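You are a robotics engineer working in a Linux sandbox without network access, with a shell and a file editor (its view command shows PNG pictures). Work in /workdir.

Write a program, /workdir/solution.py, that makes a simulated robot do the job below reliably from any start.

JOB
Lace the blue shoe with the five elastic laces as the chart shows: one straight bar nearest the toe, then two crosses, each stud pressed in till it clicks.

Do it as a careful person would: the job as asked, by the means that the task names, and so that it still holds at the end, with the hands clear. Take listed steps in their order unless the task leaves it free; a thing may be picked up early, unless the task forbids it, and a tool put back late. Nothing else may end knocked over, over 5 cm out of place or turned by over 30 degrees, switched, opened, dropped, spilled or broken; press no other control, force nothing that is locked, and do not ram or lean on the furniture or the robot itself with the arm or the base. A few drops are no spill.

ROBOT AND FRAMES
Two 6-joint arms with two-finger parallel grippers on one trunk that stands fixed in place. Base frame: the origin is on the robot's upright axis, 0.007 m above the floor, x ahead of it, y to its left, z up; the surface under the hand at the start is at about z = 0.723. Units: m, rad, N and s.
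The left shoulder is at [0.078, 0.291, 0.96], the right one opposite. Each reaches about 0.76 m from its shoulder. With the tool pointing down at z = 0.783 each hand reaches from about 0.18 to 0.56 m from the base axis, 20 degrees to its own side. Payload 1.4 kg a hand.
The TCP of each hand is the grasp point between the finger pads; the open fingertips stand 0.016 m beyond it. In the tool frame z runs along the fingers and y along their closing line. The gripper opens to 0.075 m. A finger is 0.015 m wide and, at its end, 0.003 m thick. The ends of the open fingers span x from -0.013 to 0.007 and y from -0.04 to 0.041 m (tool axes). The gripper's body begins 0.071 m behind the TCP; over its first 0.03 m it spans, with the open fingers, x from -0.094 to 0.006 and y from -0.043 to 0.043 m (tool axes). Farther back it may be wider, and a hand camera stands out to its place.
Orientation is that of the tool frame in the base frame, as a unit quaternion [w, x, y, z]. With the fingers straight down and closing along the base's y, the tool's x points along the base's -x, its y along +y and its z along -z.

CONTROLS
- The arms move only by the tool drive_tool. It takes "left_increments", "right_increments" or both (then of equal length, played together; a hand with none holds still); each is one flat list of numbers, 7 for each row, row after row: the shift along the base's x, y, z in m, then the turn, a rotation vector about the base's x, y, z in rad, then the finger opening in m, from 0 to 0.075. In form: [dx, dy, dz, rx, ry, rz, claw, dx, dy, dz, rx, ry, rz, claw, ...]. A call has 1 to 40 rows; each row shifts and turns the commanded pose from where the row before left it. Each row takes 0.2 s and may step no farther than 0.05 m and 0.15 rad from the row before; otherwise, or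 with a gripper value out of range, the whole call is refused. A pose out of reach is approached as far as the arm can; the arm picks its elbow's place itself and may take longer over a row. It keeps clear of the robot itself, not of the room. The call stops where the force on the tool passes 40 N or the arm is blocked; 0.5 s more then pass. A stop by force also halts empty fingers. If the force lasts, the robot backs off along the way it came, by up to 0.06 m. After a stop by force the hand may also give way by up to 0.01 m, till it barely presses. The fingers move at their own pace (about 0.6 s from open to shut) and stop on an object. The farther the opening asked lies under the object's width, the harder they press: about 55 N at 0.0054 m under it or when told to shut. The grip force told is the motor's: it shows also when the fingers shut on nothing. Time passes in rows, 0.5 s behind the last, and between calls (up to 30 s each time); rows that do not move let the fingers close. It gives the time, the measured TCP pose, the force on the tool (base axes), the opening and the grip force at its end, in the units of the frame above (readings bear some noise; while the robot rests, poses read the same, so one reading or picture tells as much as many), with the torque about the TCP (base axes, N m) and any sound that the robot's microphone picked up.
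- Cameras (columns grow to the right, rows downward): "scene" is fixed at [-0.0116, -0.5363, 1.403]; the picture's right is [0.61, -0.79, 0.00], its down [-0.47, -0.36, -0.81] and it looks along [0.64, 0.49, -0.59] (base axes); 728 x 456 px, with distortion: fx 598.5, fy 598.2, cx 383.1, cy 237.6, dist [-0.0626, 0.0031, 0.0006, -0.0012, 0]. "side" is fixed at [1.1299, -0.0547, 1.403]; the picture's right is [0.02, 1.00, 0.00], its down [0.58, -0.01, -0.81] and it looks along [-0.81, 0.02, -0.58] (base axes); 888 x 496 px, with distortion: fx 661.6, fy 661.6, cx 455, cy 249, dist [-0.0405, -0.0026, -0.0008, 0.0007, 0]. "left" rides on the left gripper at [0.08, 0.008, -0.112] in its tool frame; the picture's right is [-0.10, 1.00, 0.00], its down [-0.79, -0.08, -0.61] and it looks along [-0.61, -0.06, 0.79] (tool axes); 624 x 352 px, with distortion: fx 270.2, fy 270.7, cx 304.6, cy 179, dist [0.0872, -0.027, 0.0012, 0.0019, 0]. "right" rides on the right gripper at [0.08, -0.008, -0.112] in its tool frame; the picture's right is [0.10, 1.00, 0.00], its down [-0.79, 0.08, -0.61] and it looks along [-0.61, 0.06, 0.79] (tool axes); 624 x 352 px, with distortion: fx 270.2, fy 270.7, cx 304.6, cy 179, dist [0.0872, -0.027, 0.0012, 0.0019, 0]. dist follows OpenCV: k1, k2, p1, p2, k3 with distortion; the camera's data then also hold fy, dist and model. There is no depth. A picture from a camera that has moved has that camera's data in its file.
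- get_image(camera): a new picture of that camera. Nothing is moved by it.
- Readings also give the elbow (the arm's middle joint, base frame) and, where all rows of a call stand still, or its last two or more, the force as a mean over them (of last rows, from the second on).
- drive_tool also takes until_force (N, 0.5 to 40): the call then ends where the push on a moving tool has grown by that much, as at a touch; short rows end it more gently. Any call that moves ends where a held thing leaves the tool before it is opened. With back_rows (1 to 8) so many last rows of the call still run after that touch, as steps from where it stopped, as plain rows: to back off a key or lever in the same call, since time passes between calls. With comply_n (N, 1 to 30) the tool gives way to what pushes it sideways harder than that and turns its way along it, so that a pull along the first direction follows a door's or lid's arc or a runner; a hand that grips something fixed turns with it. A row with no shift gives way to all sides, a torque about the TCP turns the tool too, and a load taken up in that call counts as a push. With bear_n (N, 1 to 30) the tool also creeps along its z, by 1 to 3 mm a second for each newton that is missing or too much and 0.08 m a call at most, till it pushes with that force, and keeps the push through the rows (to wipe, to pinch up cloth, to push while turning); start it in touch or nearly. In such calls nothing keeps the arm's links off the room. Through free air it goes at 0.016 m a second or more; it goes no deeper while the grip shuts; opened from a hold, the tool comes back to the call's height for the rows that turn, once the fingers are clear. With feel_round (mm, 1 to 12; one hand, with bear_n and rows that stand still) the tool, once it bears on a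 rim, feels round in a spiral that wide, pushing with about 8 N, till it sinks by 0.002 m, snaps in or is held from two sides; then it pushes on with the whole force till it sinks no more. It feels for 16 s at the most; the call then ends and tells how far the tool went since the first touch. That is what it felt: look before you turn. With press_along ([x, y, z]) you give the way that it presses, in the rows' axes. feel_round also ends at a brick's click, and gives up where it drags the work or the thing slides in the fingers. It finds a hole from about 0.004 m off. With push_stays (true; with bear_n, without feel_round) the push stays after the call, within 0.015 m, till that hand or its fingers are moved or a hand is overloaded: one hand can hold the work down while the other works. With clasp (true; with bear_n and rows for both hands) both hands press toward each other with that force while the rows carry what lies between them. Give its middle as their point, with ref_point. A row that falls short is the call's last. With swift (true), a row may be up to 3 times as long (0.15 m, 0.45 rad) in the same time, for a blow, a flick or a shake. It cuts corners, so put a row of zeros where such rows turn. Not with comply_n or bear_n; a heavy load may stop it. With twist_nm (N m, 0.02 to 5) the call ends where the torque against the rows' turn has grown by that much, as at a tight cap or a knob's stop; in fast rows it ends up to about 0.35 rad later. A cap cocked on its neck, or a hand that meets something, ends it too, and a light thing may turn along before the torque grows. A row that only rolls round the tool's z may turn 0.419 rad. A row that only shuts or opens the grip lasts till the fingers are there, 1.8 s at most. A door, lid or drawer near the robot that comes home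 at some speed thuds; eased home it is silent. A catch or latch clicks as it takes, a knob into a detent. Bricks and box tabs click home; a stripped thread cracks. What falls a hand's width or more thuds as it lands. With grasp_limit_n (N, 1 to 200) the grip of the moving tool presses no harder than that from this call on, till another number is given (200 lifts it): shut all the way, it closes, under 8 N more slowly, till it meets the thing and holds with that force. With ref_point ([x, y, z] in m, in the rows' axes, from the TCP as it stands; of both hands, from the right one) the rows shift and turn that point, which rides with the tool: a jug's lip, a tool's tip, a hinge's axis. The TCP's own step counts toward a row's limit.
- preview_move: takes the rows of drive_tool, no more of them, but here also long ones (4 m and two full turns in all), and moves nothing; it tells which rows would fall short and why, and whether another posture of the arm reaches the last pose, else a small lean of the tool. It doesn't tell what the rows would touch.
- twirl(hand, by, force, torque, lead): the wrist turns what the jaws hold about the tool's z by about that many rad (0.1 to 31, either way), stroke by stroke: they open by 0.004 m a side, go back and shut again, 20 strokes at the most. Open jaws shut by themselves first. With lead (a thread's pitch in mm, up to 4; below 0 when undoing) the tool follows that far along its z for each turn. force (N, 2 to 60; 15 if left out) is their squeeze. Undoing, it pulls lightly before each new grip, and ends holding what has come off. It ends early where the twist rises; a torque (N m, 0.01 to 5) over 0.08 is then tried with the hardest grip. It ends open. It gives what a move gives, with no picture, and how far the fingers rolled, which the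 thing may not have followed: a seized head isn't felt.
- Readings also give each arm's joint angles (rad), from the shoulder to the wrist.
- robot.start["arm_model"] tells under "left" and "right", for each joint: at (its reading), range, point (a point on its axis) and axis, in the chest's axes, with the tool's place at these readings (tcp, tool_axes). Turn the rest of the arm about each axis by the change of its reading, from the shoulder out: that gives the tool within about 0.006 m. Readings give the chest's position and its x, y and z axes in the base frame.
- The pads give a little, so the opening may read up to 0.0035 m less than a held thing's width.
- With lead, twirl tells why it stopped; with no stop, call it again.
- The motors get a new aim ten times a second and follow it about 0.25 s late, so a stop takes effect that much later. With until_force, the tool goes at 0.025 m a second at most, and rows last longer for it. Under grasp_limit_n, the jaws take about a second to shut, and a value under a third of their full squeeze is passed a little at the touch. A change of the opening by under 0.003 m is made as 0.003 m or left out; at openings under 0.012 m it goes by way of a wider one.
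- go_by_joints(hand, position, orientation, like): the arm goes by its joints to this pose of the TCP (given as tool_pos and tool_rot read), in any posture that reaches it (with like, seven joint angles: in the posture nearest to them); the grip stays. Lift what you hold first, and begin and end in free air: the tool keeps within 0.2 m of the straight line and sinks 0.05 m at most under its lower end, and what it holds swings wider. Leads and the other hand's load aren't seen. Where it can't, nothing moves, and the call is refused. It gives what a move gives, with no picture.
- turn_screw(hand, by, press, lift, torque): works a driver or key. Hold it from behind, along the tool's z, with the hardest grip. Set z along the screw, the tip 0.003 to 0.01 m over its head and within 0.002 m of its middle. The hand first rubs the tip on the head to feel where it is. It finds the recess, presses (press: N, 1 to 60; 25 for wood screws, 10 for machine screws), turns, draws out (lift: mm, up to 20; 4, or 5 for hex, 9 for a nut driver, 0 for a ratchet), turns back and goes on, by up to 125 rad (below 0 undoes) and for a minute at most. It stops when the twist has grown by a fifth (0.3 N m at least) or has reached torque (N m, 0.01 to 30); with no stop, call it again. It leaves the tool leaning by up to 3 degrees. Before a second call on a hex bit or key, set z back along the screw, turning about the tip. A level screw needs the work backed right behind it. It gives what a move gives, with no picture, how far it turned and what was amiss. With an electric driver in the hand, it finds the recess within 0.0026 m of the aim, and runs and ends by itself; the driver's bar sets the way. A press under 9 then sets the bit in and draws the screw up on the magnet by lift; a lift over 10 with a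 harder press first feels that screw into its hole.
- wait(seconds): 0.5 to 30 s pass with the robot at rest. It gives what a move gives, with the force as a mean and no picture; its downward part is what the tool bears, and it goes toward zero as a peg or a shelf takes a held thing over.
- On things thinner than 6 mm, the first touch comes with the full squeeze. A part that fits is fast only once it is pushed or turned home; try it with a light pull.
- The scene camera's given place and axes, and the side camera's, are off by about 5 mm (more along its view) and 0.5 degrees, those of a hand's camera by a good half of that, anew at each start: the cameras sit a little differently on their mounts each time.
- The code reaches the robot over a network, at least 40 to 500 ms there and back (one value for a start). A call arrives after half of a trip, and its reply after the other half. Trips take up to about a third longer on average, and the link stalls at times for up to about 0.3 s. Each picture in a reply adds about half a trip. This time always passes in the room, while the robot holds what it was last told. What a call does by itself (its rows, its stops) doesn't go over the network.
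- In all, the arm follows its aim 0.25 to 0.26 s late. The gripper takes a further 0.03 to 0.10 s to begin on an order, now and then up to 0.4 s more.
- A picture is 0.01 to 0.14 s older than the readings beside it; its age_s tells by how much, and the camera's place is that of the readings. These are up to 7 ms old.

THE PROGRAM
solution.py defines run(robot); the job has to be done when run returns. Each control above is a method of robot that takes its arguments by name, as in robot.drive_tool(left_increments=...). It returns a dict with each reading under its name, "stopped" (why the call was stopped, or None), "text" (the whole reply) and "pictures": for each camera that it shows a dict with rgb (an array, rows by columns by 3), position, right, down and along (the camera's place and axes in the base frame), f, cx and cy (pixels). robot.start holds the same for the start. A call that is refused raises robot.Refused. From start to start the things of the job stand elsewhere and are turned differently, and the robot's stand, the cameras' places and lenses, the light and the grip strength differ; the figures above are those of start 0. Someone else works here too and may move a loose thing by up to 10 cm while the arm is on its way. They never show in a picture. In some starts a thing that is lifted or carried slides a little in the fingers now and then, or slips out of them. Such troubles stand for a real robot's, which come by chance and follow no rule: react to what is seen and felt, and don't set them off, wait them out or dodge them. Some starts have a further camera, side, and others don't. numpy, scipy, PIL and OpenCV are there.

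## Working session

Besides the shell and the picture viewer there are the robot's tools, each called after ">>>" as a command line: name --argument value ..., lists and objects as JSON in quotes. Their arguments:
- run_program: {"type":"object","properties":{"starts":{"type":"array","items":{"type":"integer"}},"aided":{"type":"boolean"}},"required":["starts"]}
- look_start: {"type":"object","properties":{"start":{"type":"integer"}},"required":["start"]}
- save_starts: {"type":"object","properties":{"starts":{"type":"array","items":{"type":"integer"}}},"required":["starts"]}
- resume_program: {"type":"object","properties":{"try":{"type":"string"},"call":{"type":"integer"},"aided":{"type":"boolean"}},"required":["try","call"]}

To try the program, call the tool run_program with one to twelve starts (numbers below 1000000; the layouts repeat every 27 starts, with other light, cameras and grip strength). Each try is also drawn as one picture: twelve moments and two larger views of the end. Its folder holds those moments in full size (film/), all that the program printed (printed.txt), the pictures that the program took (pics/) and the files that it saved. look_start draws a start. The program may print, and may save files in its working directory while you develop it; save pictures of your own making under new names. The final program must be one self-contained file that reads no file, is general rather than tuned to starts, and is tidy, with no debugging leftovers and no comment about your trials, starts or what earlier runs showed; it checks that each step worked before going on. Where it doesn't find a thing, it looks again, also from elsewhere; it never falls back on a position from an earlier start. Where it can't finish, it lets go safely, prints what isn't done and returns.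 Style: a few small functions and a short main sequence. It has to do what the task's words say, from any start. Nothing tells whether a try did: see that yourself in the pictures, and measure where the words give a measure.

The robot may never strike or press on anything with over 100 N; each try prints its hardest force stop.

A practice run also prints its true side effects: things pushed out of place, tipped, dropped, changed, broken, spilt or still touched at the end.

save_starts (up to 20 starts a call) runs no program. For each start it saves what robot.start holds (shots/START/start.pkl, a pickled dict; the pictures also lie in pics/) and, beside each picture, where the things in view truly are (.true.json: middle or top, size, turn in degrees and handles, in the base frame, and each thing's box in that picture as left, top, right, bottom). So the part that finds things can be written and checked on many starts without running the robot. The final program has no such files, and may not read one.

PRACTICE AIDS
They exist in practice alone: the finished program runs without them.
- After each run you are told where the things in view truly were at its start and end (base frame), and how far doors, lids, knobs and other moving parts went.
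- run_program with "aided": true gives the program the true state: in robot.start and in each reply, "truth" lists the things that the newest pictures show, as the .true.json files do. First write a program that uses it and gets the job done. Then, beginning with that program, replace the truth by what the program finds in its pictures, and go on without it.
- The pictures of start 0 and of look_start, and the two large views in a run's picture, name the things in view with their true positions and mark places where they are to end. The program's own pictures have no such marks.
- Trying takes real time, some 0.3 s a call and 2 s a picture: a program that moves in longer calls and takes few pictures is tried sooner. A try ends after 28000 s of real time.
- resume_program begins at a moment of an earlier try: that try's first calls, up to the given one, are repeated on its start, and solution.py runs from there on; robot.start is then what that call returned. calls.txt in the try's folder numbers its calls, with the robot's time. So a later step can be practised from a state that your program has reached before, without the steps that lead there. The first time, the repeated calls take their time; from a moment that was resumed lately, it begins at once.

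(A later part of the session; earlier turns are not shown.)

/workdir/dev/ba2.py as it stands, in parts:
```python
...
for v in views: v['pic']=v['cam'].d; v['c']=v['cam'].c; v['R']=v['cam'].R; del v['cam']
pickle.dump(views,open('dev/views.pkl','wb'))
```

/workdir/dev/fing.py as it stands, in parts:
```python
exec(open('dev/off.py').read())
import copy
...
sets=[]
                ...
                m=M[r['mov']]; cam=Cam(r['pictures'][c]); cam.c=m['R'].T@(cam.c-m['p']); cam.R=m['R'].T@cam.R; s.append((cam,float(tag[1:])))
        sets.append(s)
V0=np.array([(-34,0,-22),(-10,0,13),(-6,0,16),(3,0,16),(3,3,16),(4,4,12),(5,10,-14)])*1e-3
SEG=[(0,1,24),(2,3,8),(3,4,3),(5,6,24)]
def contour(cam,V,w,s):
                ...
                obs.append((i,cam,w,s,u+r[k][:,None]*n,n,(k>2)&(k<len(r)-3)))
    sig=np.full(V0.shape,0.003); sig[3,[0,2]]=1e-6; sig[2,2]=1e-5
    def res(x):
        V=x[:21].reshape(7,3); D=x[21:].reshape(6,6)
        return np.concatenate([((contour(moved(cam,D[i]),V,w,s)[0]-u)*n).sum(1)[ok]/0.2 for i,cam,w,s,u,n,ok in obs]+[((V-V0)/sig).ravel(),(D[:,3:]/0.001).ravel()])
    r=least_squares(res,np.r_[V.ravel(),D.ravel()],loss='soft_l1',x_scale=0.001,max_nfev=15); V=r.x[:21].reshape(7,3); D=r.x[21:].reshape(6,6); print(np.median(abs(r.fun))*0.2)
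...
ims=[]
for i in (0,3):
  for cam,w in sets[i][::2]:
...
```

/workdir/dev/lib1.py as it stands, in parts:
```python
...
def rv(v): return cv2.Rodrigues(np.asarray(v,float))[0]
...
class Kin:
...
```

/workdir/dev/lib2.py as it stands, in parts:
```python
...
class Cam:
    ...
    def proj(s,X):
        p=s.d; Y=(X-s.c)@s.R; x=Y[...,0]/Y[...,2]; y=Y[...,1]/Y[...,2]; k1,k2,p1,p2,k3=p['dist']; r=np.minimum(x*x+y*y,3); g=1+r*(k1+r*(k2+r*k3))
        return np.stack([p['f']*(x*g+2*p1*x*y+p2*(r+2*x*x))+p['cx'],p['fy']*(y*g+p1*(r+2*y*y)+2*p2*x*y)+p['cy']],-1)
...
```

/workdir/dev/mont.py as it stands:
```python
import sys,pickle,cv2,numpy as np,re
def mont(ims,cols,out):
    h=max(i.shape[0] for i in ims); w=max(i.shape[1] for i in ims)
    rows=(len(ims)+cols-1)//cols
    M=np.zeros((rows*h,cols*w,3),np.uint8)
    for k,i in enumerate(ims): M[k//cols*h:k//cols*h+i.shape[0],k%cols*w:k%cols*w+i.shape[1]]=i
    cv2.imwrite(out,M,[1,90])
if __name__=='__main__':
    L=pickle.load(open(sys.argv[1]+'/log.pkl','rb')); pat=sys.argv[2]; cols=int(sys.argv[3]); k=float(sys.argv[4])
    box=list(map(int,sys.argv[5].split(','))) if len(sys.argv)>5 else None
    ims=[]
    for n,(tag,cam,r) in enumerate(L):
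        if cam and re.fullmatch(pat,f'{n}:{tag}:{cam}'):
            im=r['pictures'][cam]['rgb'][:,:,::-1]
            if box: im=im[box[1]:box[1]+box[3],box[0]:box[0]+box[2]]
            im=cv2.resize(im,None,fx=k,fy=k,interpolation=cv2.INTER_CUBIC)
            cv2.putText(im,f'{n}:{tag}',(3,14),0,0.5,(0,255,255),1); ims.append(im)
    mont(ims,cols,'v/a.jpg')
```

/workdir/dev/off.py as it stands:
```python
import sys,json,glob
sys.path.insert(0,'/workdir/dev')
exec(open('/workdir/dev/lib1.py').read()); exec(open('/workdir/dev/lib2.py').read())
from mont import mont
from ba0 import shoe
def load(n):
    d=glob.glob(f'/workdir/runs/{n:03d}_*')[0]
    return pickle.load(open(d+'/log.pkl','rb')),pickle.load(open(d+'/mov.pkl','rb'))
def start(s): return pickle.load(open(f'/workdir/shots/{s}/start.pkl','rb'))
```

View /workdir/v/a.jpg

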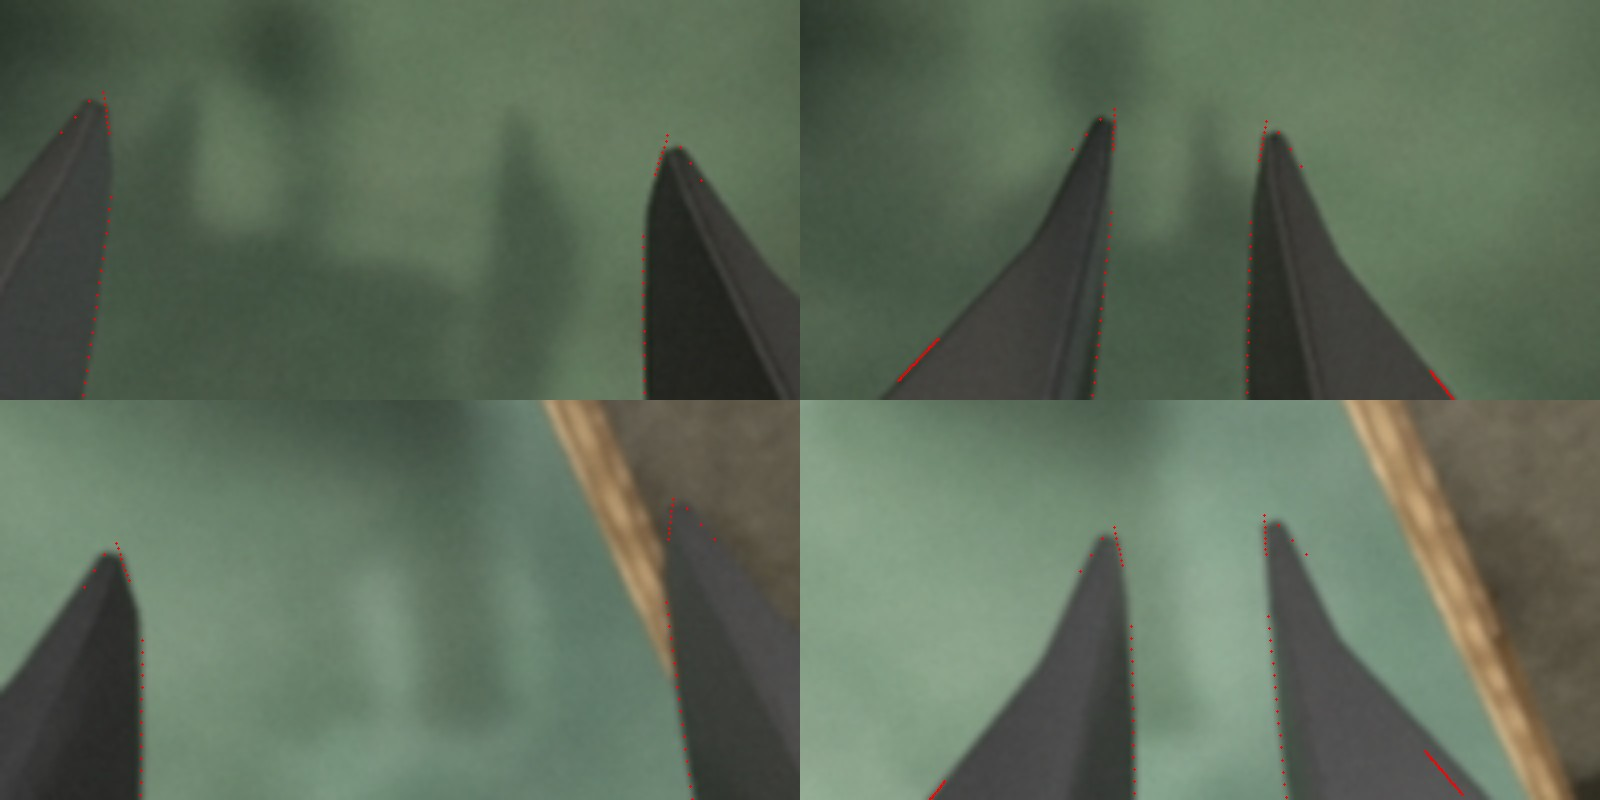

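```bash
cd /workdir; python3 - <<'E'
s=open('dev/fing.py').read()
s=s.replace("V0=np.array([(-34,0,-22),(-10,0,13),(-6,0,16),(3,0,16),(3,3,16),(4,4,12),(5,10,-14)])*1e-3","V0=np.array([(-34,0,-20),(-12,0,11),(-6,0,16),(3,0,16),(3,2.2,16),(3,3.2,14),(4,7,-4),(4,11,-14),(4,17,-28)])*1e-3")
s=s.replace("(5,6,24)]","(5,6,16),(7,8,12)]").replace("x[:21].reshape(7,3)","x[:27].reshape(9,3)").replace("x[21:]","x[27:]")
s=s.replace("sig[3,[0,2]]=1e-6; sig[2,2]=1e-5","sig[:,2]=1e-6; sig[2:5,0]=1e-6; sig[4,1]=1e-6")
s=s.replace("V=x[:27].reshape(9,3); D=x","V=np.where(sig<1e-5,V0,x[:27].reshape(9,3)); D=x").replace("V=r.x[:27].reshape(9,3)","V=np.where(sig<1e-5,V0,r.x[:27].reshape(9,3))")
s=s.replace("D[:,3:]/0.001","D[:,3:]/0.003").replace("for i in (0,3):","for i in (2,):")
s=s.replace("        sets.append(s)","        sets.append(s[1:3] if (st,side)==(7,'left') else s)")
open('dev/fing.py','w').write(s)
E
time python3 dev/fing.py
```

```text
0.12530754535920463
0.11718403572047086
0.10786565307483205
0.10363848068596244
[[-39.4958   1.2392 -20.    ]
 [-11.8918  -0.2591  11.    ]
 [ -6.       0.1432  16.    ]
 [  3.       0.1108  16.    ]
 [  3.       2.2     16.    ]
 [  3.3923   3.0499  14.    ]
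 [  3.3687   6.2862  -4.    ]
 [  3.6532   8.4031 -14.    ]
 [  3.6039  14.3304 -28.    ]]
[[-2.9  1.9  2.  -0.2 -0.9  7.1]
 [-5.4  1.4  4.8 -2.1  2.1  2.3]
 [-3.6  0.   0.4  1.7 -2.5  4.4]
 [-0.   0.5 -2.  -6.4  0.  -0.5]
 [-7.9 -1.   2.4 -3.6  2.4 -6.1]
 [-4.6  1.7 -0.1 -2.  -1.7 -2.2]]
real	0m10.469s
user	0m13.233s
sys	0m0.164s
```

View /workdir/v/a.jpg

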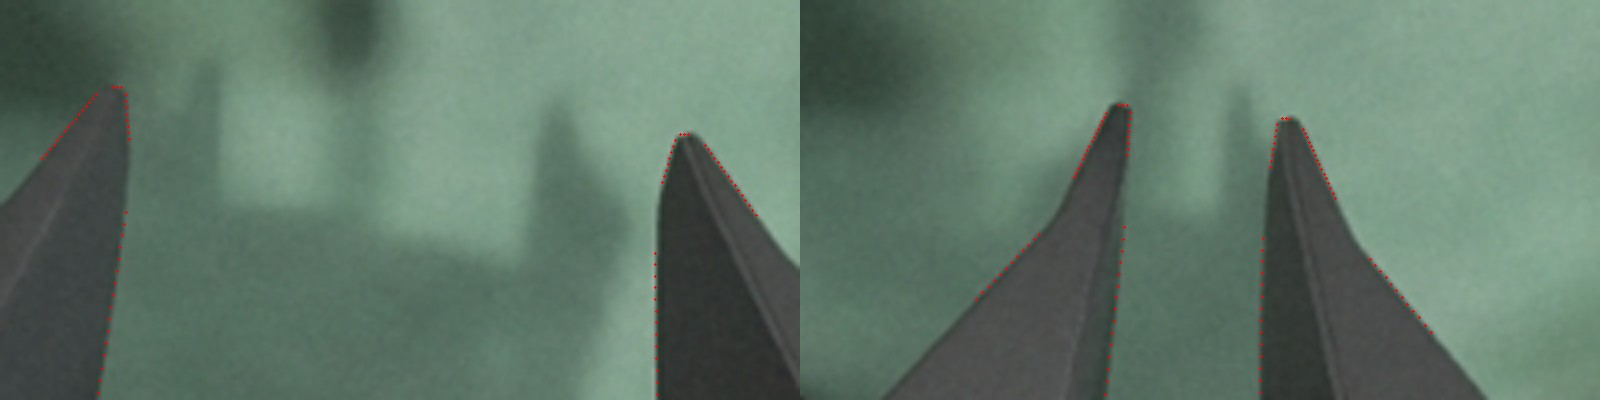

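```bash
cd /workdir; cat > dev/surf.py <<'E'
exec(open('dev/off.py').read())
from scipy.ndimage import gaussian_filter
V=[v for v in pickle.load(open('dev/views.pkl','rb')) if v['n']>90]
xs=np.arange(-70,200,1.5)*1e-3; ph=np.radians(np.arange(-100,101,1.5)); rs=np.arange(10,90,0.5)*1e-3; Z0=-0.025
cost=np.zeros((len(rs),len(xs),len(ph)),np.float32)
cams=[]
for v in V:
    c=Cam(v['pic']); c.c=v['c']+v['d'][:3]; c.R=rv(v['d'][3:])@v['R']; f=np.log(c.rgb.astype(np.float32)+12)
    g=cv2.GaussianBlur(f[...,1],(0,0),0.8)-cv2.GaussianBlur(f[...,1],(0,0),2.5)
    c.F=np.dstack([cv2.GaussianBlur(f[...,2]-f[...,0],(0,0),0.7),2*g]); c.st=v['st']; cams.append(c)
x,p=np.meshgrid(xs,ph,indexing='ij'); n=np.stack([x*0,np.sin(p),np.cos(p)],-1)
for i,r in enumerate(rs):
    P=n*r+np.stack([x,x*0,x*0+Z0],-1); F=[];W=[]
    for c in cams:
        if c.st!=7: continue
        u=c.proj(P).astype(np.float32); d=c.c-P; d/=np.linalg.norm(d,axis=-1,keepdims=True)
        w=np.clip(((n+[-0.3,0,0])*d).sum(-1)-0.3,0,0.3)*(u[...,1]>0)*((u[...,1]<150)|((abs(u[...,0]-300)<40)&(u[...,1]<250)))
        F.append(cv2.remap(c.F,u[...,0],u[...,1],cv2.INTER_LINEAR)); W.append(w)
    F=np.array(F); W=np.array(W)[...,None]+1e-6; m=(F*W).sum(0)/W.sum(0)
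    cost[i]=((np.minimum(abs(F-m),0.3)*W).sum((0,-1))+0.1)/(W.sum((0,-1))+0.3)
np.savez('dev/cost.npz',cost=cost)
c=gaussian_filter(cost,(0.7,1.3,1.7)); R=rs[c.argmin(0)]
ims=[]
for xx in (-40,-20,0,10,25,40,55,70,85,100,120,140):
    k=abs(xs-xx*1e-3).argmin(); y,z=np.meshgrid(np.arange(-70,70,1/3),np.arange(60,-40,-1/3))
    im=map_coordinates(c[:,k],[(np.hypot(y,z-Z0*1e3)-10)/0.5,(np.degrees(np.arctan2(y,z-Z0*1e3))+100)/1.5],order=1,cval=1)
    im=cv2.applyColorMap(np.clip((im-0.03)*1500,0,255).astype(np.uint8),cv2.COLORMAP_VIRIDIS); im[::30,::3]=128; im[::3,::30]=128; im[180,:]=200; im[:,210]=200
    for a,r in zip(ph,R[k]): cv2.circle(im,(int((r*np.sin(a)*1e3+70)*3),int((60-(r*np.cos(a)+Z0)*1e3)*3)),1,(0,0,255),-1)
    cv2.putText(im,str(xx),(3,14),0,0.5,(0,0,0),1); ims.append(im)
mont(ims,4,'v/a.jpg')
E
time python3 dev/surf.py
```

```text
real	0m12.346s
user	0m12.042s
sys	0m0.492s
```

View /workdir/v/a.jpg

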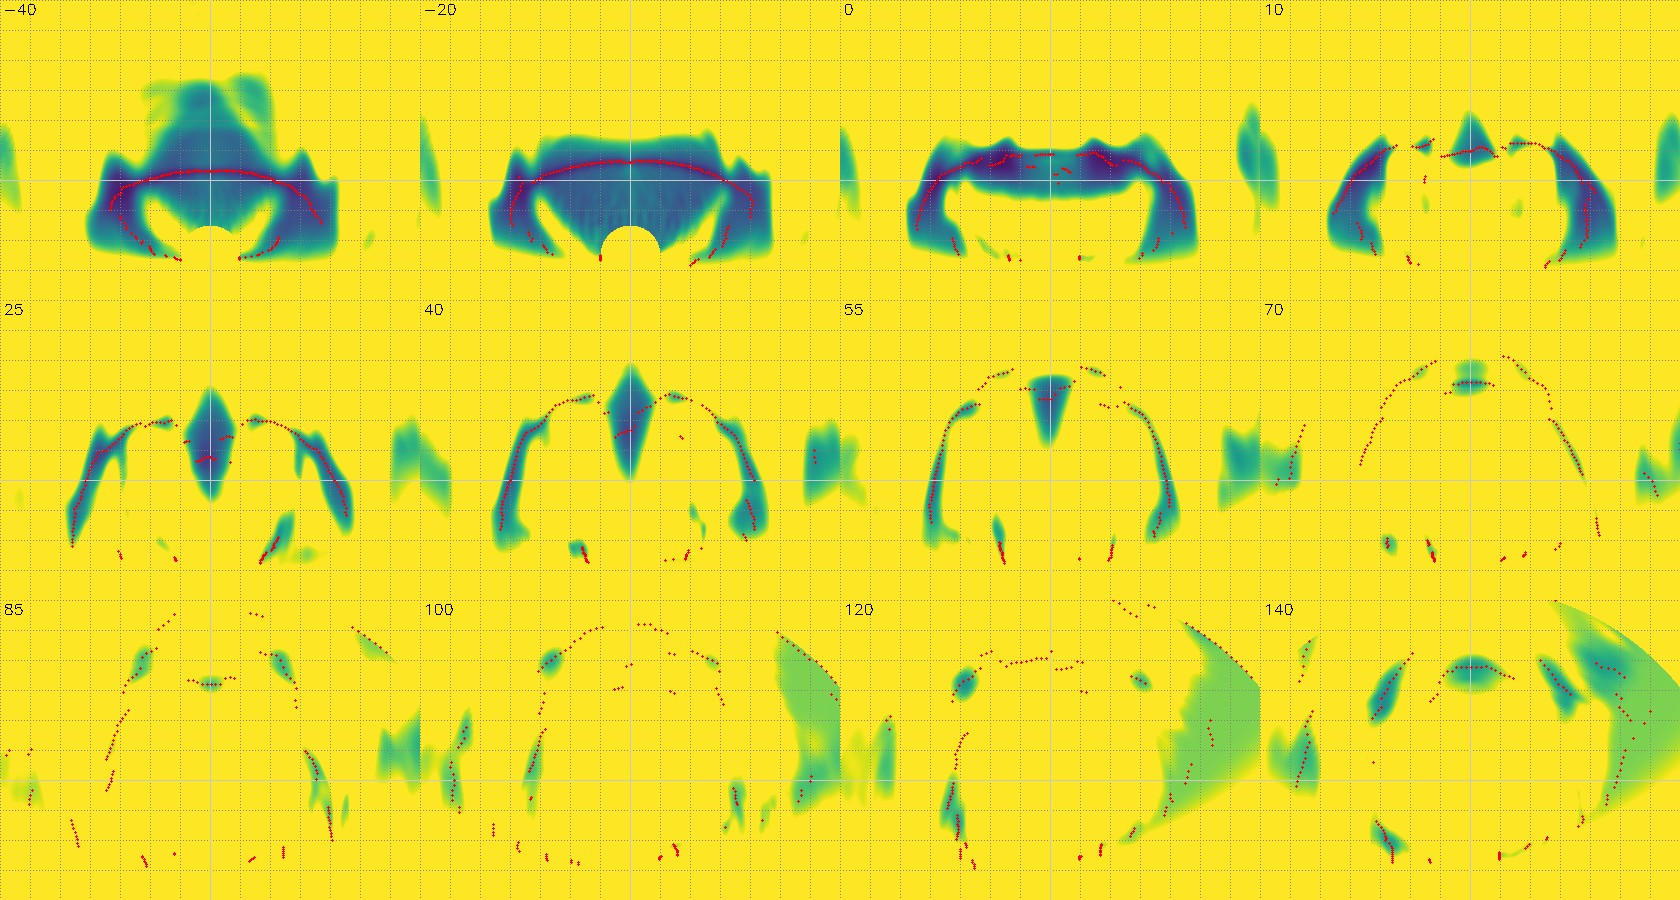

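```bash
cd /workdir; cat > /tmp/a.py <<'E'
exec(open('dev/off.py').read())
L,M=load(7)
for m in M[1:3]: print(m['cq']-m['q'],m['tau'],m['f'],-m['tau']/(m['cq']-m['q']))
out=[]
for s in range(27):
    for side in('left','right'):
        k=Kin(start(s),side); P=k.pt; A=k.ax
        d=lambda i,j:np.linalg.norm(np.cross(P[j]-P[i],A[i]))
        t=np.linalg.lstsq(np.c_[A[4],-A[5]],P[5]-P[4],rcond=None)[0]; W=P[4]+A[4]*t[0]
        u=np.cross(A[1],Z); ang=lambda v:np.arctan2(v@u,v[2])%(2*np.pi)
        out.append([P[0,0],abs(P[0,1]),P[1,2],(P[1]-P[0])@u,d(1,2),d(2,3),np.linalg.norm(W-P[3]),*(k.R0.T@(k.tcp-W)),(ang(P[2]-P[1])-k.at[1]+1)%(2*np.pi)-1,ang(P[3]-P[2])-k.at[1:3].sum(),ang(W-P[3])-k.at[1:4].sum(),(W-P[0])@A[1]])
print(np.mean(out,0).round(5)*1e3,np.std(out,0)*1e3)
S={-75:[(0,-24),(5,-24.5),(8,-25)],-62:[(0,-5),(15,-8),(25,-15),(30,-25)],-40:[(0,3),(20,0),(30,-5),(37,-14),(40,-25)],-20:[(0,6),(20,4),(31,0),(40,-9),(44,-25)],0:[(0,9),(14,8.5),(25,6),(37,0),(45,-14),(46,-25)],
10:[(0,13),(15,12.2),(22,11),(30,7),(38,0),(45,-12),(46,-25)],25:[(0,21),(14,20),(22,18.2),(30,14),(36,8),(41,-2),(46,-25)],40:[(0,29),(14,28),(21,26),(29,20),(35,13),(40,0),(44,-25)],
55:[(0,38),(14,36.5),(20.5,33.3),(28,25),(34,17),(37,8),(39,0),(41,-25)],70:[(0,46),(12,44),(21.9,35.3),(27,27),(32,17),(37,5),(40,-25)],85:[(0,55),(13,55),(20,44),(24,38),(28,28),(34,8),(39,-25)],
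100:[(0,53),(15,53),(26,44),(29,30),(33,5),(37,-25)],130:[(0,48),(22,47),(31,35),(31,10),(34,-25)],175:[(0,62),(20,60),(28,40),(30,10),(32,-25)],195:[(0,-24),(5,-24.5),(8,-25)]}
from scipy.interpolate import PchipInterpolator as I
for x,p in S.items():
    p=np.array(p,float)+[0,25]; print(x,I(np.degrees(np.arctan2(p[:,0],p[:,1])),np.hypot(*p.T))(np.arange(0,91,10)).round(1).tolist())
E
python3 /tmp/a.py
```

```text
[-0.041   0.0748 -0.0094 -0.164   0.1136  0.0437] [ 3.2897 -4.2323  1.5009  2.9972 -1.4935 -0.4985] [-18.9   0.5  12.7] [ 80.1639  56.5699 158.9647  18.2728  13.1443  11.4079]
[-0.0938  0.1271 -0.0104 -0.2564  0.2457  0.1018] [ 7.2651 -8.302   0.266   4.103  -2.9605 -1.091 ] [-26.    5.6  22.6] [77.4314 65.3438 25.5607 16.003  12.0493 10.7191]
[  59.97  300.    959.98   20.    264.    252.24   74.01   44.     -0.01  166.3     0.01 -240.19    0.01    0.01] [0.0927 0.1319 0.102  0.0265 0.0284 0.0422 0.0368 0.0429 0.0362 0.04   0.1512 0.1771 0.596  0.0294]
-75 [1.0, 1.0, 1.2, 1.4, 1.7, 2.2, 2.8, 3.6, 4.5, 8.0]
-62 [20.0, 20.3, 20.8, 21.6, 22.5, 23.8, 25.5, 27.2, 28.6, 30.0]
-40 [28.0, 28.5, 29.4, 30.7, 32.2, 34.6, 36.7, 38.2, 39.3, 40.0]
-20 [31.0, 31.6, 32.8, 34.4, 36.5, 39.6, 41.9, 43.2, 43.8, 44.0]
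0 [34.0, 34.7, 35.9, 37.7, 40.1, 43.3, 45.2, 46.1, 46.3, 46.0]
10 [38.0, 38.6, 39.8, 41.9, 43.5, 44.7, 45.8, 46.7, 46.7, 46.0]
25 [46.0, 46.5, 47.5, 48.8, 49.2, 48.6, 47.1, 46.5, 46.1, 46.0]
40 [54.0, 54.6, 55.1, 54.1, 52.2, 49.4, 46.9, 45.4, 44.4, 44.0]
55 [63.0, 63.1, 61.6, 57.0, 53.6, 48.9, 45.7, 43.4, 41.7, 41.0]
70 [71.0, 70.0, 64.1, 56.9, 51.6, 47.9, 45.2, 42.9, 41.1, 40.0]
85 [80.0, 80.8, 68.2, 58.1, 50.2, 46.1, 43.2, 41.0, 39.5, 39.0]
100 [78.0, 79.4, 74.3, 59.6, 49.2, 43.9, 41.0, 38.9, 37.5, 37.0]
130 [73.0, 75.1, 74.3, 64.1, 47.9, 42.8, 39.0, 36.2, 34.6, 34.0]
175 [87.0, 87.3, 77.2, 59.5, 46.5, 41.5, 37.5, 34.5, 32.6, 32.0]
195 [1.0, 1.0, 1.2, 1.4, 1.7, 2.2, 2.8, 3.6, 4.5, 8.0]
```

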